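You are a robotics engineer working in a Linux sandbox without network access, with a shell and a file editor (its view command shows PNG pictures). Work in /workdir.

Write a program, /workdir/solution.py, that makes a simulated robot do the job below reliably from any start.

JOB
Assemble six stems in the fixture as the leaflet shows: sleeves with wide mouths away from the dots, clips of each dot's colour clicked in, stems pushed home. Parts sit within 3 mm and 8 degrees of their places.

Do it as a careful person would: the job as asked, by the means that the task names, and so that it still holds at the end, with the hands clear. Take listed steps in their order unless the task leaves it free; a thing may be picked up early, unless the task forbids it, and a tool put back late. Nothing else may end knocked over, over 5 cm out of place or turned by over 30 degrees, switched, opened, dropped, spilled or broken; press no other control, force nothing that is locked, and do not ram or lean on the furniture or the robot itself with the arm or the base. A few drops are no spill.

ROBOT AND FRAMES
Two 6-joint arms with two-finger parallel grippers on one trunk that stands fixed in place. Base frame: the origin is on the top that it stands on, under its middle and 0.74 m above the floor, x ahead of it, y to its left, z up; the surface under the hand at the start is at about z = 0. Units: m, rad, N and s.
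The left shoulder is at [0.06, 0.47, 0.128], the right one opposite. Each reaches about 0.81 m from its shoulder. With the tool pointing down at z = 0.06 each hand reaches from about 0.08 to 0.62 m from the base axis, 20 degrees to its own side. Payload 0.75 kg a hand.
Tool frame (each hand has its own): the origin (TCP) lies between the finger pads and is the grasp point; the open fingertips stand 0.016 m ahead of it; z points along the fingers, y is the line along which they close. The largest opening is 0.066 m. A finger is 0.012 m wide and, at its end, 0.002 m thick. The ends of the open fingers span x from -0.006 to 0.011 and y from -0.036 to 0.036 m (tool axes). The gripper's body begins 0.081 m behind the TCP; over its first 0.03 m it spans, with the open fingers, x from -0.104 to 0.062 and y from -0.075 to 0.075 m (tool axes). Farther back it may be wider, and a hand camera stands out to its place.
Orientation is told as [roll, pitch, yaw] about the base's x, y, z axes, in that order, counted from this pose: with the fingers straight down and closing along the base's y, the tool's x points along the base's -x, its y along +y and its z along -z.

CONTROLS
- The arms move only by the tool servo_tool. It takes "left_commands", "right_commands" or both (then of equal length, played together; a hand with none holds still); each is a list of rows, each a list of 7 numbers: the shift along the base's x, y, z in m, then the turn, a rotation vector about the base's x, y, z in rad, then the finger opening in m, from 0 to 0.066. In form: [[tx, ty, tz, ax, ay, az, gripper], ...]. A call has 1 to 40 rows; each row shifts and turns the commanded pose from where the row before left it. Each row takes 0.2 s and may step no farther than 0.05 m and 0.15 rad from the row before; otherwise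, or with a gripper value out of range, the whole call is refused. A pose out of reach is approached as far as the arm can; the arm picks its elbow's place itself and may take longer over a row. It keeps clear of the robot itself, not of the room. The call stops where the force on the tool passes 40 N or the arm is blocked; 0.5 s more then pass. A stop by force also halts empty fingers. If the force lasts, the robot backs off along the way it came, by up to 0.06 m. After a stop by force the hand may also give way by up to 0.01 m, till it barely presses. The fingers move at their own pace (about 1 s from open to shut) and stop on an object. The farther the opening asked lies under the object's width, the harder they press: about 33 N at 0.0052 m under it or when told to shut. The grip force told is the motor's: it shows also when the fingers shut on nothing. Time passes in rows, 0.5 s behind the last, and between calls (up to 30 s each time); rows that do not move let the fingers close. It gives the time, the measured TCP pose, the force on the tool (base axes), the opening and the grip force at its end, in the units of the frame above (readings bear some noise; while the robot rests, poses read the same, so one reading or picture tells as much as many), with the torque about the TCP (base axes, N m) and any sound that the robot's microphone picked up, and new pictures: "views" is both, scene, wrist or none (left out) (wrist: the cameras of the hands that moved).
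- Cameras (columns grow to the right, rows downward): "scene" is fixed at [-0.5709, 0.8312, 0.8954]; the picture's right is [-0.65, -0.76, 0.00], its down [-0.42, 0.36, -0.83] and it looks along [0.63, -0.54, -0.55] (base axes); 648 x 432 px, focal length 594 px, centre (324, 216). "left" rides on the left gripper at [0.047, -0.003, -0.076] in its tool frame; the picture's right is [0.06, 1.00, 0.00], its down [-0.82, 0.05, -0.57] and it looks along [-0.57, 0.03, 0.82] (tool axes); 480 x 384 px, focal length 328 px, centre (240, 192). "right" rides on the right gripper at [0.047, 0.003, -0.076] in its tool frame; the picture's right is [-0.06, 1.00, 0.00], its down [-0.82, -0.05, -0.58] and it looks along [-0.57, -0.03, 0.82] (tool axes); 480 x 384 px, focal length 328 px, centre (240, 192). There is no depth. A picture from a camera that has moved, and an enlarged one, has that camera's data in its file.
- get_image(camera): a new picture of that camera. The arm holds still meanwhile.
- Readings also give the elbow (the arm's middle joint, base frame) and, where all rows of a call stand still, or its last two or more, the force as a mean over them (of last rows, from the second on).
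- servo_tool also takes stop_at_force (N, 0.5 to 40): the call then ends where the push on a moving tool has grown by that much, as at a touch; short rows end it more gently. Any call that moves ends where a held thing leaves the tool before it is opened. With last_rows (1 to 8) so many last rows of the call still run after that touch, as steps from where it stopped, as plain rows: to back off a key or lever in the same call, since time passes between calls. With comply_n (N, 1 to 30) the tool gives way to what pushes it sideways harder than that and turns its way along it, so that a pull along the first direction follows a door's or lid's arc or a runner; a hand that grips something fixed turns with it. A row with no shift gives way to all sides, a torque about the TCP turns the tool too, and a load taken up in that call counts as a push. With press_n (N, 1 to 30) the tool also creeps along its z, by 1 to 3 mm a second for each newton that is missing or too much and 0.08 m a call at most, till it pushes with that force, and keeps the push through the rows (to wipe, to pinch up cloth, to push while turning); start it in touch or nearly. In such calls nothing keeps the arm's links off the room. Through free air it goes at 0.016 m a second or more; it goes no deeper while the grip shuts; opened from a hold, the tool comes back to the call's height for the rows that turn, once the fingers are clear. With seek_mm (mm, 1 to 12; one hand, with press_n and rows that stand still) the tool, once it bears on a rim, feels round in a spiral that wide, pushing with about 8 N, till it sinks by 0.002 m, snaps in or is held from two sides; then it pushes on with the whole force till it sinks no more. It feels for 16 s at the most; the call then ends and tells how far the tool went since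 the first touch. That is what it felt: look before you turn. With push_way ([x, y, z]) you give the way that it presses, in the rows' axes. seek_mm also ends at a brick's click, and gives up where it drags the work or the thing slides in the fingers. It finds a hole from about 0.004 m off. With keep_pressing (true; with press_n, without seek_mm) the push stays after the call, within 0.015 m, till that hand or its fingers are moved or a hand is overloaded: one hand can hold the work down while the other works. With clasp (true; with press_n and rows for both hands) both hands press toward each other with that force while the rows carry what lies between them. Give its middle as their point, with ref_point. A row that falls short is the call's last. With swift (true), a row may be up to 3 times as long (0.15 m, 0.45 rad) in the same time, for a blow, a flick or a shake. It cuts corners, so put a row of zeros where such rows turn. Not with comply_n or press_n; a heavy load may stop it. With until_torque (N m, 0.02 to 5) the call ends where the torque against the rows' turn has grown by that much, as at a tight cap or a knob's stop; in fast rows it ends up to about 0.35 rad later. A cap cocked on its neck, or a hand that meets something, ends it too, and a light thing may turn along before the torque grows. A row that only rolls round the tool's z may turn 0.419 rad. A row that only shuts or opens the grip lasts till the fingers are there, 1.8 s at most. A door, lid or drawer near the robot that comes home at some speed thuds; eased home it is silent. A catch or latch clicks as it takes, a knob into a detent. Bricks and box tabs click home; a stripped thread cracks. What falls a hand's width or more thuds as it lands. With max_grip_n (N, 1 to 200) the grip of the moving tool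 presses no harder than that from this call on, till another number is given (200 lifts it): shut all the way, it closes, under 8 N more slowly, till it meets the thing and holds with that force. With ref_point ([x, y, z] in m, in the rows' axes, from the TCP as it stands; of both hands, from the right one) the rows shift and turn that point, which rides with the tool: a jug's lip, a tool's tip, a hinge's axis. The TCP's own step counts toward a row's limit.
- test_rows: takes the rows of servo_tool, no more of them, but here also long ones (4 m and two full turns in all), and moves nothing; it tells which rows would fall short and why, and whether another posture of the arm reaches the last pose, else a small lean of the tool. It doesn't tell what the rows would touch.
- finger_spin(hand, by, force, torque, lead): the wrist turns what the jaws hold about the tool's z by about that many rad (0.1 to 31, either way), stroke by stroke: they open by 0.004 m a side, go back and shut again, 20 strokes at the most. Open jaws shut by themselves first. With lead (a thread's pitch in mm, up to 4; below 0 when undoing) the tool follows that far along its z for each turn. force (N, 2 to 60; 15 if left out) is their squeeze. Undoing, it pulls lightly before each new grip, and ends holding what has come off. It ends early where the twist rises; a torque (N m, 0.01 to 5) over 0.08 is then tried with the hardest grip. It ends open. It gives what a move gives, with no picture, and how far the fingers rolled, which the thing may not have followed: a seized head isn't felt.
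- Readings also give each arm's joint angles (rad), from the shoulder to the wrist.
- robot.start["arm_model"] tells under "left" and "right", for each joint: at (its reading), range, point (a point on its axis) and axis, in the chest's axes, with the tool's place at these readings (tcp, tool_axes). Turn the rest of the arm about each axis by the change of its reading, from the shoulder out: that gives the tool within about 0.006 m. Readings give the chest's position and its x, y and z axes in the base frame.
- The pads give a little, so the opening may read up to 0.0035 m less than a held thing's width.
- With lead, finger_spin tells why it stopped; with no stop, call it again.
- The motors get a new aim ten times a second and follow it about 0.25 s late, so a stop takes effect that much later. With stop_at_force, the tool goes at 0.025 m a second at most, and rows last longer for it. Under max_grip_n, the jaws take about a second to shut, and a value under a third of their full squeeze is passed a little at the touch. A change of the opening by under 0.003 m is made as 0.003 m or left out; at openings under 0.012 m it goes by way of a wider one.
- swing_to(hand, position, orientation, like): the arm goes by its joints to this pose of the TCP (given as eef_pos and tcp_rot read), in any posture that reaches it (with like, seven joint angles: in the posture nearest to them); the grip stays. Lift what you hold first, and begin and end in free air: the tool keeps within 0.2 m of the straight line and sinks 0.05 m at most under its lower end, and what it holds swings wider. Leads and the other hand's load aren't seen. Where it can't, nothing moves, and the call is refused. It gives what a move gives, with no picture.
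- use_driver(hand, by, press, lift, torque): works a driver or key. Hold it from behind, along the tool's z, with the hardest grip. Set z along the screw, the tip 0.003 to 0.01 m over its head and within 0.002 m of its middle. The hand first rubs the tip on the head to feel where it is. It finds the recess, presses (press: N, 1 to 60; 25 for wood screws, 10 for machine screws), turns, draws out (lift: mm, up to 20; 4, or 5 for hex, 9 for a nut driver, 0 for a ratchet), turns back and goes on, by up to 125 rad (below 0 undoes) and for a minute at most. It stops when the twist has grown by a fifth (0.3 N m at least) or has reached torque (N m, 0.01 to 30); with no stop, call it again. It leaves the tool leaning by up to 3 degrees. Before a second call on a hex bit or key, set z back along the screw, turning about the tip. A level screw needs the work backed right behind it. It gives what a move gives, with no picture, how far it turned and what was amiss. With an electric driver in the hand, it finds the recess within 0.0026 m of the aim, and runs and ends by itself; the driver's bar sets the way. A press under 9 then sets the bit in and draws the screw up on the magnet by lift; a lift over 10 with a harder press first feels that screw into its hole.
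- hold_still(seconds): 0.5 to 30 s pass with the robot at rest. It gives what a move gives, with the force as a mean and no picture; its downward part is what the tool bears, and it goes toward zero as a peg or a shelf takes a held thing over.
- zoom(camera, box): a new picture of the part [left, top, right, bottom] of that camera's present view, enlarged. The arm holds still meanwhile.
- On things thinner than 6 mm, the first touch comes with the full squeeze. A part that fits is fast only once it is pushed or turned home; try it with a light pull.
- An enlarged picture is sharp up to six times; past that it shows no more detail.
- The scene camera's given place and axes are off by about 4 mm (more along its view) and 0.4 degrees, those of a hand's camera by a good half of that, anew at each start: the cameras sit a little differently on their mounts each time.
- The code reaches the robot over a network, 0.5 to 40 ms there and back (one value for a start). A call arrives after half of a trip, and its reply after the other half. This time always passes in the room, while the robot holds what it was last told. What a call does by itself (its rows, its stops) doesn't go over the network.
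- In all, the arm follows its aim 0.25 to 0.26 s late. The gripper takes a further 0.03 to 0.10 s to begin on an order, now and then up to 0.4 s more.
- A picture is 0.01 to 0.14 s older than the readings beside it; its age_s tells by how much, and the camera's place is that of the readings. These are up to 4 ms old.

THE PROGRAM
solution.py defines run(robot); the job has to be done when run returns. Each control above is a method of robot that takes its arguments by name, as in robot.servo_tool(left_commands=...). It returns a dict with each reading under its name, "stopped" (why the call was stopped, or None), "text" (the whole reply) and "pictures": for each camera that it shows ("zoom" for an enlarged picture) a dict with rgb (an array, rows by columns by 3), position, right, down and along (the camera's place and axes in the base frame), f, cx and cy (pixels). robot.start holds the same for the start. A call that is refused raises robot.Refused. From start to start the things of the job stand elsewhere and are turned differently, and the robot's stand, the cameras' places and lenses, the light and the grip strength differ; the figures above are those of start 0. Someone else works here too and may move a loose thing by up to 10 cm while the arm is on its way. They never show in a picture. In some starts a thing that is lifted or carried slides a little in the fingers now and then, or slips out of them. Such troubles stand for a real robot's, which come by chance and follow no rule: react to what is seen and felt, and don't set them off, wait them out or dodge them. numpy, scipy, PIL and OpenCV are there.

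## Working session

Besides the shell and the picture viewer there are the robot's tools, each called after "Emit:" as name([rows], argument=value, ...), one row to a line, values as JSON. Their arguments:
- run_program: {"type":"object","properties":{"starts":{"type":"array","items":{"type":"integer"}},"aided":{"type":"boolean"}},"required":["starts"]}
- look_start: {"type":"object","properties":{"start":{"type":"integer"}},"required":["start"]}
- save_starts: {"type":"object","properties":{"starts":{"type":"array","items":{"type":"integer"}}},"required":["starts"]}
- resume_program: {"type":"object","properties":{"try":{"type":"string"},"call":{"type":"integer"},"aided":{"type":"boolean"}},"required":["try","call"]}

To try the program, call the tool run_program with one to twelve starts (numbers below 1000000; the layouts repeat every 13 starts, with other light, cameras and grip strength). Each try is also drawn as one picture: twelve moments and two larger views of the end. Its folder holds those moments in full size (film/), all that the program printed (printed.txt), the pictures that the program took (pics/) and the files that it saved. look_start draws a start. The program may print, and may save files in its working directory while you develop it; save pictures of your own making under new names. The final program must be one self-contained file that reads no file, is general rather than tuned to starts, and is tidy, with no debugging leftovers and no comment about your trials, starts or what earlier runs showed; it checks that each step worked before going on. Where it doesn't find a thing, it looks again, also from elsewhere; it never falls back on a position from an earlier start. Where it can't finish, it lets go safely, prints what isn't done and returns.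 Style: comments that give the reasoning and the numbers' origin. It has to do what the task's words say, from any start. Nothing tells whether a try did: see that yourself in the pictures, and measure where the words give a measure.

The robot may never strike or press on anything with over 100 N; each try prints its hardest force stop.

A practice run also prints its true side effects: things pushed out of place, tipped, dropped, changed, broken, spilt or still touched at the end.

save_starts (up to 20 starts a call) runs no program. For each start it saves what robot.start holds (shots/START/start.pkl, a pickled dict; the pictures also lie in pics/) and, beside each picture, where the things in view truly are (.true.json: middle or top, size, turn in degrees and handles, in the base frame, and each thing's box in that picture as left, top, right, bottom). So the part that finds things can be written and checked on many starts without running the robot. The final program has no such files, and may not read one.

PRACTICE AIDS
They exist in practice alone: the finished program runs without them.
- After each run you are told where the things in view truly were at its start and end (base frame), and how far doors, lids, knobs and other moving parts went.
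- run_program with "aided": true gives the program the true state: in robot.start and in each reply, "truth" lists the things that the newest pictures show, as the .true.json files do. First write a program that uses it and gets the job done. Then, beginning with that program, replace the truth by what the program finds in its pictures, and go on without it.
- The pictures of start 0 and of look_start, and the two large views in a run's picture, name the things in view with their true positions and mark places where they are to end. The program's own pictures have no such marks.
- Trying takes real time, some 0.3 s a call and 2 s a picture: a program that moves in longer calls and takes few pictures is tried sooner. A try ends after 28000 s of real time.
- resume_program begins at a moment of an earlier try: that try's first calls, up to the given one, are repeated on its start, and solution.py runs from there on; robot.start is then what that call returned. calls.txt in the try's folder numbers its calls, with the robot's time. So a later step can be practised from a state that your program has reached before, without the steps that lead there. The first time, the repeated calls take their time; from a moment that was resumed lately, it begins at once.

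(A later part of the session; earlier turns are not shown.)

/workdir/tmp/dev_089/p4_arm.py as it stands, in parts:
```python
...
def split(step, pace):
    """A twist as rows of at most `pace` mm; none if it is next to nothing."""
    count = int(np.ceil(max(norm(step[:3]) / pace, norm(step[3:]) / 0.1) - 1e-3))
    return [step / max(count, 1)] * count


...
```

```bash
cd /workdir && sed -n '/^class Bay/,/^class Job/p' tmp/final_c.py; sed -n '/def check_sleeve/,/def fit_clip/p' tmp/final_c.py | head -90; sed -n '/def fit_stem/,/def push_home/p' tmp/final_c.py; sed -n '/def see_fitted/,/^    def [a-z_]*(/p' tmp/final_c.py
```

```text
class Bay:
    def __init__(self, number):
        self.number, self.x = number, bay_x(number)
        # The sleeve's narrow end, and with it the clip's roller, points to the dot.
        self.seat = shift(self.x, 0, SEAT) @ turn(z=-90 * DEG)
        self.colour = None
        self.sleeve = self.clip = self.stem = None      # the poses of the parts that are in it
        self.clicked = self.home = self.checked = False
        self.suspect, self.alarms = False, 0            # whether its sleeve may have been knocked, and how often it seemed so
        self.rolls, self.rolling = 0, None              # how often its stem has been rolled, and which way

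    @property
    def pocket(self):
        """Where a clip lies before it is pressed in."""
        return self.sleeve @ shift(POCKET, 0, CLIP_SEAT + CLIP_PROUD)

    def cradles(self, clip):
        """Whether a clip seen at this pose may lie in the pocket. On the rim it lies off the middle;
        in the middle it can be 7 degrees askew. Its angles are hard to see, the tilt most of all."""
        return near(clip, self.pocket, spread(2, 2.2, 3, 15, 16, 7)) or near(clip, self.pocket, spread(1.1, 1.1, 3, 25, 25, 12))

    def contents(self):
        parts = (SLEEVE, self.sleeve), (CLIPS.get(self.colour), self.clip), (STEM, self.stem)
        return [(kind.shape, place) for kind, place in parts if place is not None]

    def explains(self, place):
        """Whether a sleeve seen at this pose is just the one in this bay, taken to be higher."""
        ends = apply(inv(self.seat) @ place, [(-25, 0, 0), (25, 0, 0)])
        return self.sleeve is not None and (np.abs(ends[:, :2]) < (60, 10)).all()

    def lacks(self):
        """The steps that are still to do here."""
        steps = {"sleeve": self.sleeve is not None, "first check": self.sleeve is not None and not self.suspect,
                 "clip": self.clicked, "stem": self.home, "last check": self.checked}
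        return [step for step, done in steps.items() if not done]


class Job:
    def check_sleeve(self, arm, picture, bay):
        place = self.see_fitted(arm, picture, SLEEVE, [bay.seat @ turn(x=roll * DEG) for roll in (0, -30, 30)],
                                spread(1.5, 1.5, 1.5, 8, 2, 2), bay.sleeve)
        bay.suspect = False
        if not near(place, bay.seat, spread(2, 2, 2.5, 6, 2.5, 2.5)):
            bay.sleeve, bay.home = None, False
            self.plan.loose.append(Part(SLEEVE, bay.seat if place is None else place))
            raise Mishap("the sleeve does not sit in its cradle")
        bay.sleeve = place

    def hover(self, bay):
        """The left arm, which reaches all the wide mouths, brought over this bay's."""
        self.travel(self.arms[1], level(bay.sleeve, CRUISE) @ hand_pose(-75, pitch=-20 * DEG))
        return self.arms[1]

    def inspect(self, bay):
        """See whether a sleeve still sits, with no load in the way."""
        if self.busy.load:
            self.put_down(self.busy, self.holds[self.busy.load.kind.name])
        arm = self.hover(bay)
        self.check_sleeve(arm, self.look_at(arm, apply(bay.sleeve, (-30, 0, 0)), CRUISE), bay)

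    # ---- the clips

    def fit_clip(self, bay):
    def fit_stem(self, bay):
        if bay.stem is None:
            self.thread(bay)
        right, left = self.arms
        self.push_home(left, bay)
        while not self.check_stem(left, bay):
            self.roll_stem(right, bay)
            self.push_home(left, bay)
        bay.home = True
        self.plan.bench.append((bay.stem, (-108, -9, -40), (108, 9, 7)))

    def thread(self, bay):
        def stem_at(tip):
            # Aim high: a sleeve that is lifted falls back, one that is pressed is levered out. The
            # mouth takes a tip that is 5.5 mm off, which leaves more room for that than the bore.
            return level(bay.sleeve) @ shift(tip - 108, 0, 2 if tip < -40 else 1)

        arm = self.fetch(STEM, [shift(z=20) @ stem_at(70), stem_at(-90)])
        # The fingers stop 15 mm short of the sleeve's mouth.
        last = min(85, -66 + 108 - inv(arm.held)[0, 3])
        self.bring(arm, stem_at(last), bay, 68)         # high enough to clear the clips even if it droops
        arm.go(shift(z=40) @ stem_at(-95) @ inv(arm.held))
        arm.go(stem_at(-80) @ inv(arm.held), 15)
        for _ in range(3):
            arm.go(stem_at(-68) @ inv(arm.held), 15)
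            picture = arm.picture()
            self.see_load(arm, picture, spread(1, 0.5, 0.7, 1, 1, 0.7))
            self.see_fixture(arm, picture)      # first, since the rings of the mouth look alike
            self.confirm_sleeve(arm, picture, bay)
            if norm(apply(inv(stem_at(-68)) @ arm.hand @ arm.held, (108, 0, 0))[1:]) < 4:
                break
        # Only ever forwards: a joint that turns back makes the hand swerve. The steps are
        # short at the mouth, so that a miss is felt before it pushes hard.
        for tip in np.r_[-60, -53, -46, np.linspace(-38, last, 9)]:
            with suppress(Mishap):      # that shows as lag; lifting the hand now would lift the sleeve too
                arm.go(stem_at(tip) @ inv(arm.held), 8, touching=-50 < tip < -35)
            arm.check_grip()
            lag = -(inv(stem_at(tip)) @ arm.hand @ arm.held)[0, 3]
            if lag > 5 and tip < 50:
                bay.suspect = True
                for back in np.arange(tip - lag - 12, -90, -15):
                    arm.go(stem_at(back) @ inv(arm.held), 8)
                raise Mishap("the stem is stuck")
        bay.stem = arm.hand @ arm.held
        self.let_go(arm, 18)

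    def push_home(self, arm, bay):
    def see_fitted(self, arm, picture, kind, guesses, loose, but):
        blockers = self.blockers(arm, guesses[0][0, 3], but=but) + [(FIXTURE, np.eye(4))]
        return arm.locate(picture, kind.shape, guesses, loose, blockers)

    def resee_sleeve(self, arm, picture, bay, loose):
```

```bash
cd /workdir && L=runs/095_start505/log.txt; sed -n '3990,4081p;4535,4627p;4684,4720p' $L | grep -v "match other\|   go \|   [lr] [0-9]" | cut -c1-150; ls runs/095_start505 | head -5; ls runs/095_start505/pics | grep png | tail -60 | tr '\n' ' '; sed -n '/def look_over/,/def recover/p' tmp/final_c.py
```

```text
[899 1654s]    match fix pic899 score 0.81 n 255 d [ 0.  -0.3 -0.2 -0.1  0.   0. ] wh 0.35 m 168 0.37s
[899 1654s]   located (0.0,0.0,0.0|0.0,0.0,0.0) score 0.81 hand (-18.2,23.8,91.9|-1.0,-6.6,-89.5)
[899 1654s]    match sleeve pic899 score 0.59 n 265 d [-0.3 -0.4  0.   1.1  0.2 -0.4] wh 0.93 m 91.5 0.56s
[899 1654s]    match sleeve pic899 score 0.49 n 256 d [-0.1 -0.5 -0.4 15.6 -0.  -0.6] wh 0.92 m 60.7 0.54s
[899 1654s]    match sleeve pic899 score 0.49 n 262 d [ 0.6 -0.9 -0.7 -8.3 -0.3 -0.4] wh 0.95 m 61.4 0.56s
[899 1654s]   located (-24.4,0.3,42.5|1.1,0.2,-90.4) score 0.59 hand (-18.2,23.8,91.9|-1.0,-6.6,-89.5)
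[905 1664s]   lean [-0. -7.  0.] (-22.9,85.7,31.4|-0.4,-19.3,-90.4)
[909 1668s]    match fix pic909 score 0.74 n 480 d [ 0.2 -0.  -0.3 -0.  -0.   0. ] wh 0.71 m 262 0.38s
[909 1668s]   located (0.0,0.0,0.0|0.0,0.0,0.0) score 0.74 hand (-19.2,72.0,89.1|-0.2,-19.7,-90.5)
[909 1668s]    match sleeve pic909 score 0.59 n 267 d [-0.2 -0.2 -0.4  1.9 -0.2 -0.1] wh 1.00 m 91.8 0.54s
[909 1668s]    match sleeve pic909 score 0.52 n 256 d [-0.3  0.5 -0.5  8.  -0.9  0.6] wh 1.00 m 69.8 0.53s
[909 1668s]    match sleeve pic909 score 0.53 n 255 d [ -0.2  -1.3  -0.9 -24.7   0.   -0.8] wh 1.00 m 67.9 0.52s
[909 1668s]   located (-24.2,0.2,42.1|1.9,-0.2,-90.1) score 0.59 hand (-19.2,72.0,89.1|-0.2,-19.7,-90.5)
[909 1668s]    match stem pic909 score 0.58 n 140 d [-2.1 -1.7 -0.4  1.8  0.4  0.2] wh 1.00 m 45.5 0.24s
[909 1668s]   located (-26.0,-30.3,39.4|1.8,0.3,-89.9) score 0.58 hand (-19.2,72.2,89.1|-0.3,-19.8,-90.5)
[909 1668s] MISHAP the stem is not home
[916 1680s]   lean [-0. -7.  0.] (-22.5,86.1,31.6|0.0,-19.4,-89.8)
[920 1684s]    match fix pic920 score 0.74 n 465 d [ 0.1 -0.4  0.  -0.   0.   0. ] wh 0.68 m 256 0.32s
[920 1684s]   located (0.0,0.0,0.0|0.0,0.0,0.0) score 0.74 hand (-21.7,147.0,91.8|0.2,-20.4,-90.5)
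[920 1684s]    match sleeve pic920 score 0.61 n 260 d [-0.2 -0.1 -0.6  2.3 -0.3 -0.1] wh 1.00 m 96.3 0.41s
[920 1684s]    match sleeve pic920 score 0.60 n 256 d [-0.1  0.3 -0.5 24.2 -0.1 -0.3] wh 1.00 m 87.2 0.38s
[920 1684s]    match sleeve pic920 score 0.59 n 256 d [ -0.3  -0.4  -0.6 -24.5  -0.1  -0.1] wh 1.00 m 85.4 0.38s
[920 1684s]   located (-24.1,0.2,41.9|2.3,-0.2,-90.1) score 0.61 hand (-21.7,147.0,91.8|0.2,-20.4,-90.5)
[920 1684s]    match stem pic920 score 0.60 n 140 d [-2.2 -1.8 -0.3  0.8  0.2  0.4] wh 1.00 m 48.6 0.18s
[920 1684s]   located (-25.9,-30.3,39.2|0.8,0.1,-89.8) score 0.60 hand (-21.6,147.1,91.8|0.2,-20.5,-90.5)
[920 1684s] MISHAP the stem is not home
[927 1694s]   lean [-0. -7.  0.] (-22.3,86.2,30.9|-0.2,-19.2,-90.2)
[931 1698s]    match fix pic931 score 0.74 n 467 d [ 0.1 -0.1 -0.3  0.   0.   0.1] wh 0.68 m 258 0.31s
[931 1698s]   located (0.0,0.0,0.0|0.0,0.0,0.0) score 0.74 hand (-22.7,148.0,92.1|-0.2,-20.1,-90.3)
[931 1698s]    match sleeve pic931 score 0.61 n 268 d [-0.2  0.  -0.4  0.2 -0.6 -0.2] wh 1.00 m 97.9 0.43s
[931 1698s]    match sleeve pic931 score 0.59 n 254 d [ 0.   0.4 -0.4 23.8 -0.3 -0.3] wh 1.00 m 85.2 0.39s
[931 1698s]    match sleeve pic931 score 0.57 n 256 d [  0.   -0.3  -0.5 -23.4  -0.5   0.2] wh 1.00 m 79.5 0.40s
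[931 1698s]   located (-24.0,0.2,42.1|0.2,-0.6,-90.2) score 0.61 hand (-22.7,148.0,92.1|-0.2,-20.1,-90.3)
[931 1698s]    match stem pic931 score 0.61 n 140 d [-0.1 -1.8 -0.4  1.4  0.5  0.2] wh 1.00 m 49.7 0.17s
[931 1698s]   located (-25.9,-32.2,39.4|1.4,0.4,-90.0) score 0.61 hand (-22.7,148.3,91.9|-0.2,-20.2,-90.3)
[931 1698s] CHECKPOINT stem3 931
[1130 1964s] STEP last check 2 real 1515s
[1133 1970s]    match fix pic1133 score 0.73 n 438 d [-0.1 -0.1 -0.3  0.   0.1  0. ] wh 0.67 m 233 0.33s
[1133 1970s]   located (0.0,0.0,0.0|0.0,0.0,0.0) score 0.73 hand (-21.7,114.9,93.6|0.3,-20.0,-90.4)
[1133 1970s]    match sleeve pic1133 score 0.62 n 263 d [-0.1 -0.  -0.8  1.  -0.1 -0.3] wh 1.00 m 101 0.45s
[1133 1970s]    match sleeve pic1133 score 0.59 n 255 d [-0.3  0.4 -0.5 22.7  0.  -0.4] wh 1.00 m 85.9 0.44s
[1133 1970s]    match sleeve pic1133 score 0.60 n 257 d [ -0.3  -0.4  -0.9 -24.7   0.1  -0.1] wh 1.00 m 86.7 0.43s
[1133 1970s]   located (-24.0,0.1,41.7|1.0,-0.1,-90.3) score 0.62 hand (-21.7,115.0,93.6|0.3,-20.0,-90.4)
[1133 1970s]    match stem pic1133 score 0.61 n 143 d [-0.2 -2.7 -0.4  1.1  0.4  0.6] wh 1.00 m 50 0.20s
[1133 1970s]   located (-26.8,-32.2,39.0|1.1,0.3,-89.7) score 0.61 hand (-21.6,115.1,93.6|0.2,-20.1,-90.4)
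[1133 1970s] MISHAP the stem is not home
[1140 1980s]   lean [-0. -7.  0.] (-21.1,86.2,31.6|0.3,-19.4,-90.3)
[1144 1984s]    match fix pic1144 score 0.74 n 466 d [-0.3 -0.3 -0.1 -0.   0.1  0. ] wh 0.70 m 257 0.34s
[1144 1984s]   located (0.0,0.0,0.0|0.0,0.0,0.0) score 0.74 hand (-22.1,147.4,93.2|-0.3,-20.3,-90.1)
[1144 1984s]    match sleeve pic1144 score 0.61 n 267 d [-0.3  0.  -0.6  1.3 -0.2 -0.3] wh 1.00 m 98.4 0.43s
[1144 1984s]    match sleeve pic1144 score 0.60 n 249 d [ 0.1  0.2 -0.3  9.  -0.6 -0.4] wh 1.00 m 88.7 0.39s
[1144 1984s]    match sleeve pic1144 score 0.57 n 254 d [ -0.   -0.2  -0.4 -19.7  -0.6   0.2] wh 1.00 m 80.1 0.39s
[1144 1984s]   located (-24.0,0.3,42.0|1.3,-0.2,-90.3) score 0.61 hand (-22.1,147.4,93.2|-0.3,-20.3,-90.1)
[1144 1984s]    match stem pic1144 score 0.62 n 140 d [ 0.1 -1.8 -0.4  0.9  0.5  0.1] wh 1.00 m 50.3 0.18s
[1144 1984s]   located (-25.9,-32.3,39.3|0.9,0.4,-90.1) score 0.62 hand (-22.1,147.6,93.0|-0.3,-20.4,-90.1)
[1147 1989s]    match fix pic1147 score 0.74 n 435 d [-0.   0.1 -0.2  0.1  0.   0.1] wh 0.66 m 237 0.35s
[1147 1989s]   located (0.0,0.0,0.0|0.0,0.0,0.0) score 0.74 hand (-22.5,116.1,92.8|0.4,-19.9,-90.4)
[1147 1989s]    match sleeve pic1147 score 0.62 n 265 d [-0.2 -0.1 -0.7  1.8 -0.2 -0.6] wh 1.00 m 103 0.50s
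[1147 1989s]    match sleeve pic1147 score 0.56 n 256 d [-0.2  0.4 -0.4 19.6 -0.2 -0.7] wh 1.00 m 76.5 0.45s
[1147 1989s]    match sleeve pic1147 score 0.62 n 261 d [ -0.   -0.5  -0.8 -27.2  -0.3  -0.5] wh 1.00 m 94 0.46s
[1147 1989s]   located (-24.1,0.2,41.8|1.8,-0.2,-90.6) score 0.62 hand (-22.5,116.1,92.8|0.4,-19.9,-90.4)
[1147 1989s]    match stem pic1147 score 0.59 n 141 d [-1.4  0.8 -0.4  0.8  0.4 -1. ] wh 1.00 m 47.1 0.19s
[1147 1989s]   located (-23.7,-31.0,39.1|0.8,0.3,-91.6) score 0.59 hand (-22.5,116.3,92.7|0.4,-20.0,-90.4)
[1153 1998s]   lean [-0. -7.  0.] (-21.5,86.3,30.9|-0.4,-19.3,-90.2)
[1157 2003s]    match fix pic1157 score 0.74 n 461 d [-0.1 -0.3 -0.1 -0.   0.   0. ] wh 0.69 m 253 0.36s
[1157 2003s]   located (0.0,0.0,0.0|0.0,0.0,0.0) score 0.74 hand (-22.9,147.9,92.4|-0.2,-19.7,-90.3)
[1157 2003s]    match sleeve pic1157 score 0.61 n 260 d [-0.2  0.2 -0.6 -3.3 -0.4 -0.6] wh 1.00 m 97.7 0.48s
[1157 2003s]    match sleeve pic1157 score 0.61 n 254 d [-0.   0.6 -0.5 24.4 -0.1 -0.6] wh 1.00 m 89.3 0.44s
[1157 2003s]    match sleeve pic1157 score 0.60 n 261 d [ -0.   -0.3  -0.7 -26.4  -0.5  -0.2] wh 1.00 m 88.5 0.44s
[1157 2003s]   located (-23.8,0.2,41.9|-3.3,-0.4,-90.5) score 0.61 hand (-22.9,147.9,92.4|-0.1,-19.7,-90.3)
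[1157 2003s]    match stem pic1157 score 0.62 n 134 d [ 0.6 -2.4 -0.4  0.2  0.5  0.9] wh 1.00 m 48.1 0.20s
[1157 2003s]   located (-26.5,-33.0,39.3|0.2,0.4,-89.6) score 0.62 hand (-22.8,148.1,92.2|-0.2,-19.8,-90.3)
[1160 2008s]    match fix pic1160 score 0.73 n 437 d [-0.1  0.1 -0.3  0.   0.  -0. ] wh 0.67 m 235 0.36s
[1160 2008s]   located (0.0,0.0,0.0|0.0,0.0,0.0) score 0.73 hand (-21.4,116.6,93.4|0.2,-20.0,-90.8)
[1160 2008s]    match sleeve pic1160 score 0.61 n 270 d [-0.5  0.2 -0.4  1.5 -0.3 -0.1] wh 1.00 m 99.6 0.50s
[1160 2008s]    match sleeve pic1160 score 0.55 n 255 d [ 0.1  0.6 -0.3 19.  -0.7 -0.6] wh 1.00 m 75.5 0.46s
[1160 2008s]    match sleeve pic1160 score 0.55 n 257 d [ -0.4   0.   -0.6 -21.7  -0.5   0.1] wh 1.00 m 75.9 0.46s
[1160 2008s]   located (-23.8,0.5,42.1|1.5,-0.3,-90.1) score 0.61 hand (-21.4,116.6,93.4|0.2,-20.0,-90.8)
[1160 2008s]    match stem pic1160 score 0.61 n 139 d [-0.8 -2.1 -0.5 -0.7  0.5  0. ] wh 1.00 m 48.9 0.19s
[1160 2008s]   located (-25.9,-31.3,39.4|-0.7,0.4,-90.1) score 0.61 hand (-21.4,116.8,93.3|0.2,-20.2,-90.8)
[1160 2008s] CHECKPOINT check1 1160
[1172 2030s] STEP last check 3 real 1554s
[1175 2035s]    match fix pic1175 score 0.75 n 459 d [ 0.1 -0.1 -0.2 -0.1  0.  -0. ] wh 0.72 m 256 0.35s
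[1175 2035s]   located (0.0,0.0,0.0|0.0,0.0,0.0) score 0.75 hand (27.9,72.3,91.9|0.1,-19.7,-90.2)
[1175 2035s]    match sleeve pic1175 score 0.61 n 272 d [ 0.   0.5  0.3  1.6 -0.1 -0.3] wh 1.00 m 99.6 0.54s
[1175 2035s]    match sleeve pic1175 score 0.52 n 258 d [ 0.7  0.5  0.6  9.9 -1.4  0. ] wh 1.00 m 68.4 0.58s
[1175 2035s]    match sleeve pic1175 score 0.54 n 264 d [ -0.1  -0.1  -0.8 -24.7   0.2  -0.8] wh 1.00 m 72.2 0.57s
[1175 2035s]   located (24.5,-0.0,42.8|1.6,-0.1,-90.3) score 0.61 hand (27.9,72.3,91.9|0.1,-19.7,-90.2)
[1175 2035s]    match stem pic1175 score 0.69 n 137 d [ 0.7 -0.5 -0.2 -1.8  0.3  0.3] wh 1.00 m 63.5 0.26s
[1175 2035s]   located (23.9,-33.4,40.2|-1.8,0.3,-90.0) score 0.69 hand (27.9,72.4,91.9|0.1,-19.7,-90.2)
[1176 2042s] END real 1559s
calls.txt
ck
film
film.png
log.txt
801_left.png 803_left.png 806_left.png 808_left.png 812_left.png 814_left.png 816_left.png 818_left.png 821_left.png 823_left.png 826_left.png 828_left.png 830_left.png 832_left.png 835_left.png 837_left.png 839_left.png 841_left.png 843_left.png 846_left.png 848_left.png 851_left.png 853_left.png 855_left.png 858_left.png 860_left.png 862_left.png 864_left.png 866_left.png 868_left.png 872_left.png 874_left.png 877_left.png 879_left.png 882_left.png 885_left.png 887_left.png 889_left.png 891_left.png 893_left.png 895_left.png 897_left.png 899_left.png 902_left.png 904_left.png 907_left.png 909_left.png 913_left.png 915_left.png 917_left.png 934_left.png 936_left.png 938_left.png 947_left.png 959_left.png 970_left.png 981_left.png 992_left.png 994_left.png 996_left.png     def look_over(self, bay):
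        bay.home = bay.checked = self.check_stem(self.hover(bay), bay)

    def recover(self):
```

```bash
cd /workdir && ls runs/095_start505/pics | grep png | sort -n | tail -24 | tr '\n' ' '; ls runs/095_start505/ | tr '\n' ' ' | cut -c1-400; echo; python - <<'E'
import glob
from PIL import Image, ImageDraw
d='runs/095_start505/pics/'
fs=sorted(glob.glob(d+'*_left.png'), key=lambda f:int(f.split('/')[-1].split('_')[0]))
names=[f.split('/')[-1] for f in fs]
calls=[l.split() for l in open('runs/095_start505/calls.txt')]
pics=[int(c[0]) for c in calls if c[3]!='servo_tool']
allp=sorted(glob.glob(d+'*.png'), key=lambda f:int(f.split('/')[-1].split('_')[0]))[3:]
m=dict(zip(pics,allp))
want=[692,699,722,746,776,899,909,920,931,1133,1160,1175]
im=Image.new('RGB',(480*4,384*3))
for i,n in enumerate(want):
    k=min(m,key=lambda a:abs(a-n)); p=Image.open(m[k]).convert('RGB').resize((480,384))
    ImageDraw.Draw(p).text((4,4),f'{k} {m[k].split("/")[-1]}',fill=(255,255,0)); im.paste(p,((i%4)*480,(i//4)*384))
im.save('tmp/s505.png')
E
```

```text
1091_left.png 1093_left.png 1095_left.png 1111_left.png 1114_left.png 1116_left.png 1138_left.png 1140_left.png 1154_left.png 1158_left.png 1186_left.png 1188_left.png 1191_left.png 1194_left.png 1197_left.png 1208_left.png 1211_left.png 1221_left.png 1224_left.png 1227_left.png 1230_left.png 1233_left.png 1236_left.png 1239_left.png calls.txt ck film film.png log.txt o pics printed.txt raw.pkl solution.py start.pkl 
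```

View /workdir/tmp/s505.png

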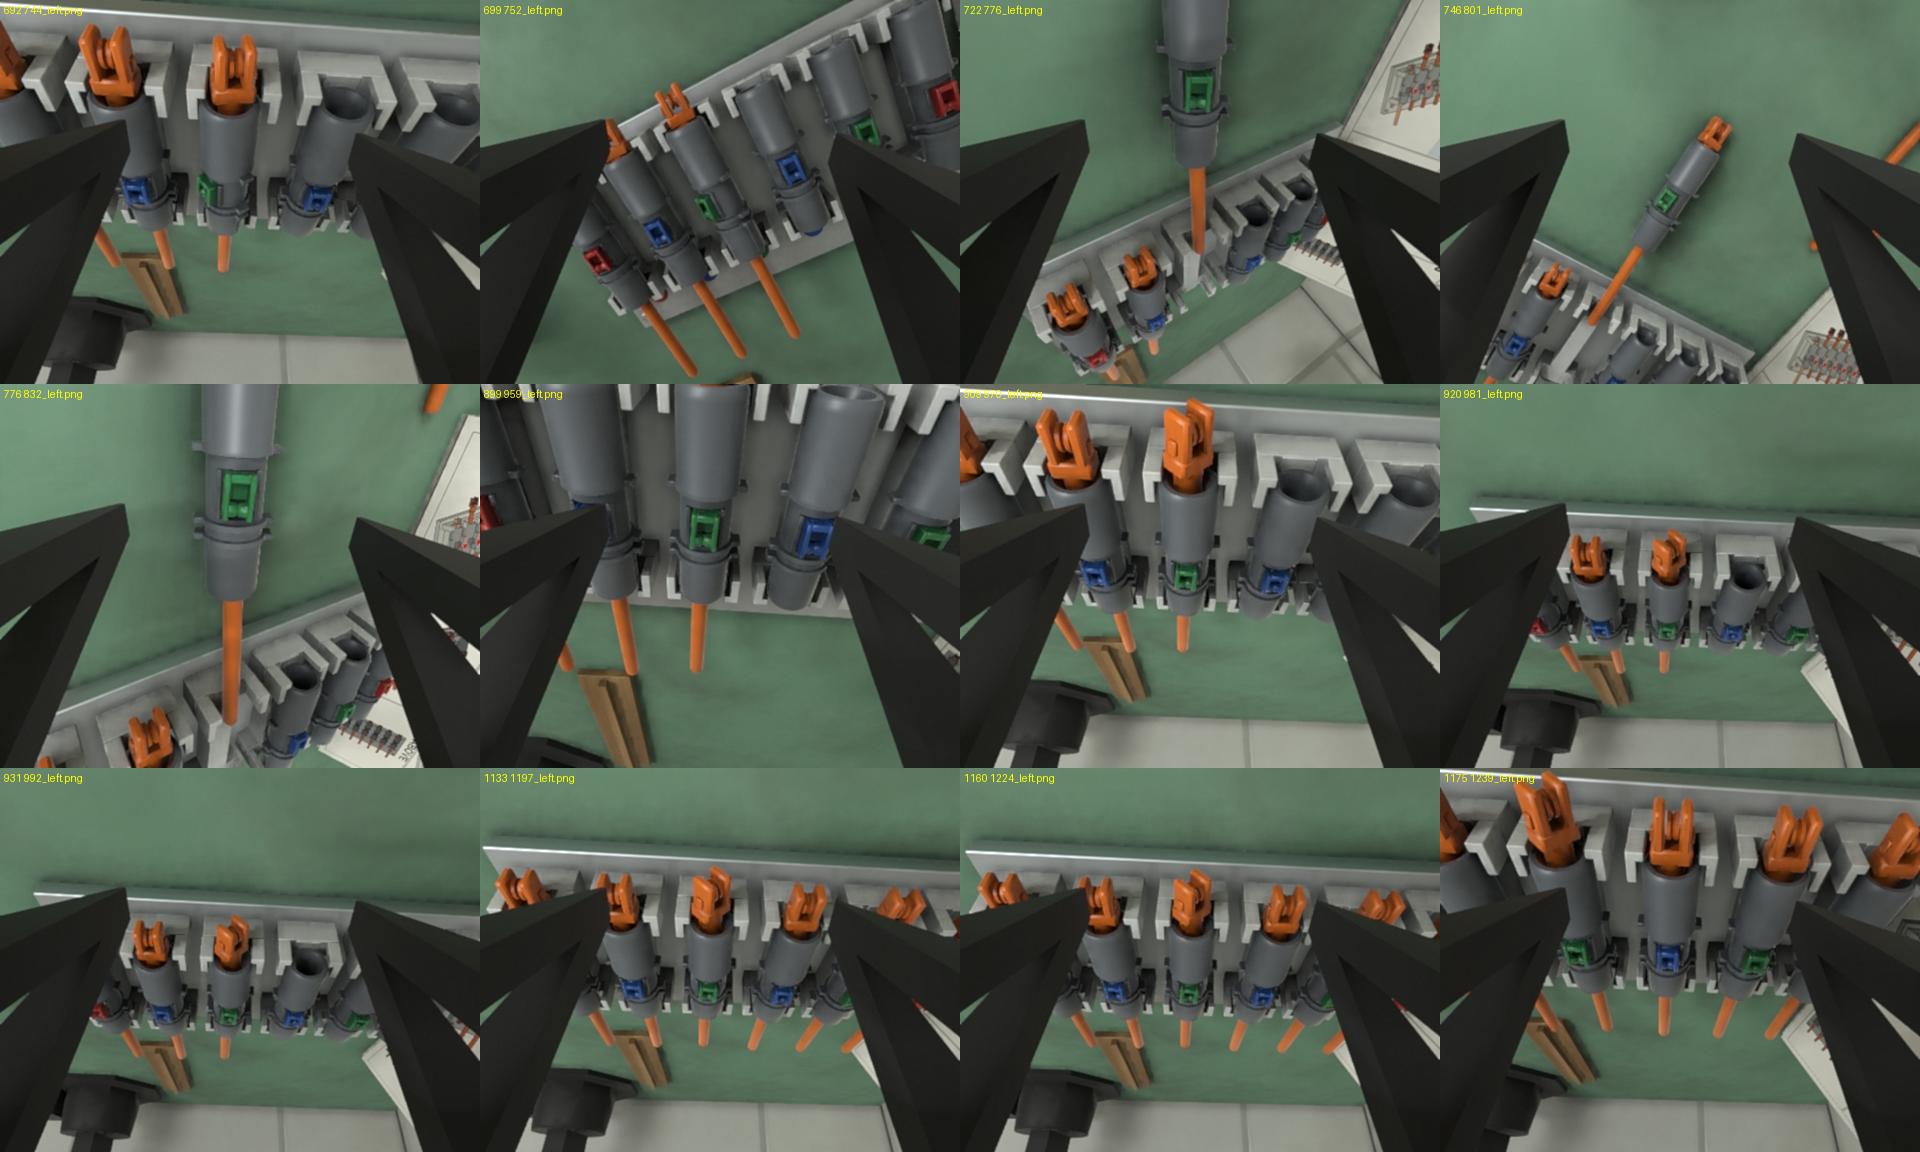

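```bash
cd /workdir; ls; cmp solution.py tmp/final_c.py; wc -l tmp/final_c.py tmp/final_b.py; ls dev; cat dev/mk.sh; grep -n "def " dev/p6_job.py
```

```text
__pycache__
dev
dev_022
dev_027
dev_043
pics
runs
shots
solution.py
start0
tmp
  2227 tmp/final_c.py
  2213 tmp/final_b.py
  4440 total
col.py
err0.py
err1.py
fing0.py
fingfit.py
fixfit.py
fk0.py
hooks.py
kin0.py
lag.py
leaf.py
mk.sh
p1_geom.py
p2_vision.py
p3_shapes.py
p4_arm.py
p5_plan.py
p6_job.py
parts.py
raw.py
rematch.py
shapefit.py
stiff.py
t_body.py
t_clip.py
t_find.py
t_fix.py
t_lay.py
t_mast.py
t_mast2.py
t_plan.py
t_room.py
t_tip.py
vis0.py
x1.py
x10.py
x11.py
x12.py
x13.py
x14.py
x15.py
x16.py
x17.py
x18.py
x19.py
x2.py
x20.py
x21.py
x22.py
x23.py
x24.py
x25.py
x26.py
x27.py
x28.py
x29.py
x3.py
x30.py
x4.py
x5.py
x6.py
x7.py
x8.py
x9.py
#!/bin/bash
cd /workdir; cat dev/p1_geom.py dev/p2_vision.py dev/p3_shapes.py dev/p4_arm.py dev/p5_plan.py dev/p6_job.py $(for f in "$@"; do echo dev/$f.py; done) > solution.py; python3 -m py_compile solution.py
16:def read_dots(picture, fixture):
23:def fork_upright(picture, stem):
31:def centred(picture, camera, rod):
33:    def bare(x):
42:    def __init__(self, number):
53:    def pocket(self):
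57:    def cradles(self, clip):
62:    def contents(self):
66:    def explains(self, place):
71:    def lacks(self):
79:    def __init__(self, robot):
89:    def park(self, arm):
93:    def move(self, arm, goal):
105:    def travel(self, arm, goal):
111:    def view(self, arm, point, distance, **options):
123:    def blockers(self, arm, x=0.0, reach=1.5 * PITCH, but=None):
129:    def see_fixture(self, arm, picture):
132:    def see_fitted(self, arm, picture, kind, guesses, loose, but):
136:    def resee_sleeve(self, arm, picture, bay, loose):
142:    def confirm_sleeve(self, arm, picture, bay):
151:    def spots(self, arm):
157:    def fixture_at(self, arm, picture, patch):
160:        def merit(sighting):
169:    def find_fixture(self):
180:    def calibrate(self, arm):
192:    def find_leaflet(self, arm):
200:    def identify(self, arm, picture, part, loose, habit=1.05):
212:    def see_rack(self, arm, picture, point):
226:    def clip_at(self, arm, picture, kind, patch):
240:    def part_at(self, arm, picture, kind, patch):
258:    def scan(self, arm, picture, kinds):
277:    def survey(self, arm):
283:    def look_for(self, arm, kind, point):
288:    def find_lost(self, arm, kind, *places):
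308:    def by_fixture(self, kind, place):
311:    def perches(self, arm, picture, kind, place):
324:    def search(self, kind):
339:    def prepare(self):
363:    def choose(self, kind):
384:    def pick(self, part, grasp, arm):
415:    def close_on(self, part, grasp, arm):
452:    def put_down(self, arm, holds):
474:    def fetch(self, kind, places):
491:    def see_load(self, arm, picture, loose):
506:    def bring(self, arm, place, bay, height):
519:    def let_go(self, arm, rise, opening=None):
525:    def look_at(self, arm, point, z):
537:    def fit_sleeve(self, bay):
547:    def seat_sleeve(self, arm, seat):
551:        def hand_at(x, z):
554:        def miss():
579:    def check_sleeve(self, arm, picture, bay):
589:    def hover(self, bay):
594:    def inspect(self, bay):
603:    def fit_clip(self, bay):
629:    def lay_clip(self, arm, bay):
650:    def see_clip(self, arm, bay):
656:    def press(self, arm, clip):
675:    def fit_stem(self, bay):
686:    def thread(self, bay):
687:        def stem_at(tip):
721:    def push_home(self, arm, bay):
727:        def hand_at(x, z=-9):
744:    def check_stem(self, arm, bay):
759:    def roll_stem(self, arm, bay):
762:        def hand_at(roll, end, z=-STEM.depth):
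784:    def look_over(self, bay):
787:    def recover(self):
806:    def attempt(self, goal, bay):
828:    def withdraw(self):
842:    def run(self):
860:def run(robot):cmp: EOF on ‘tmp/final_c.py’ after byte 119153, line 2227
```

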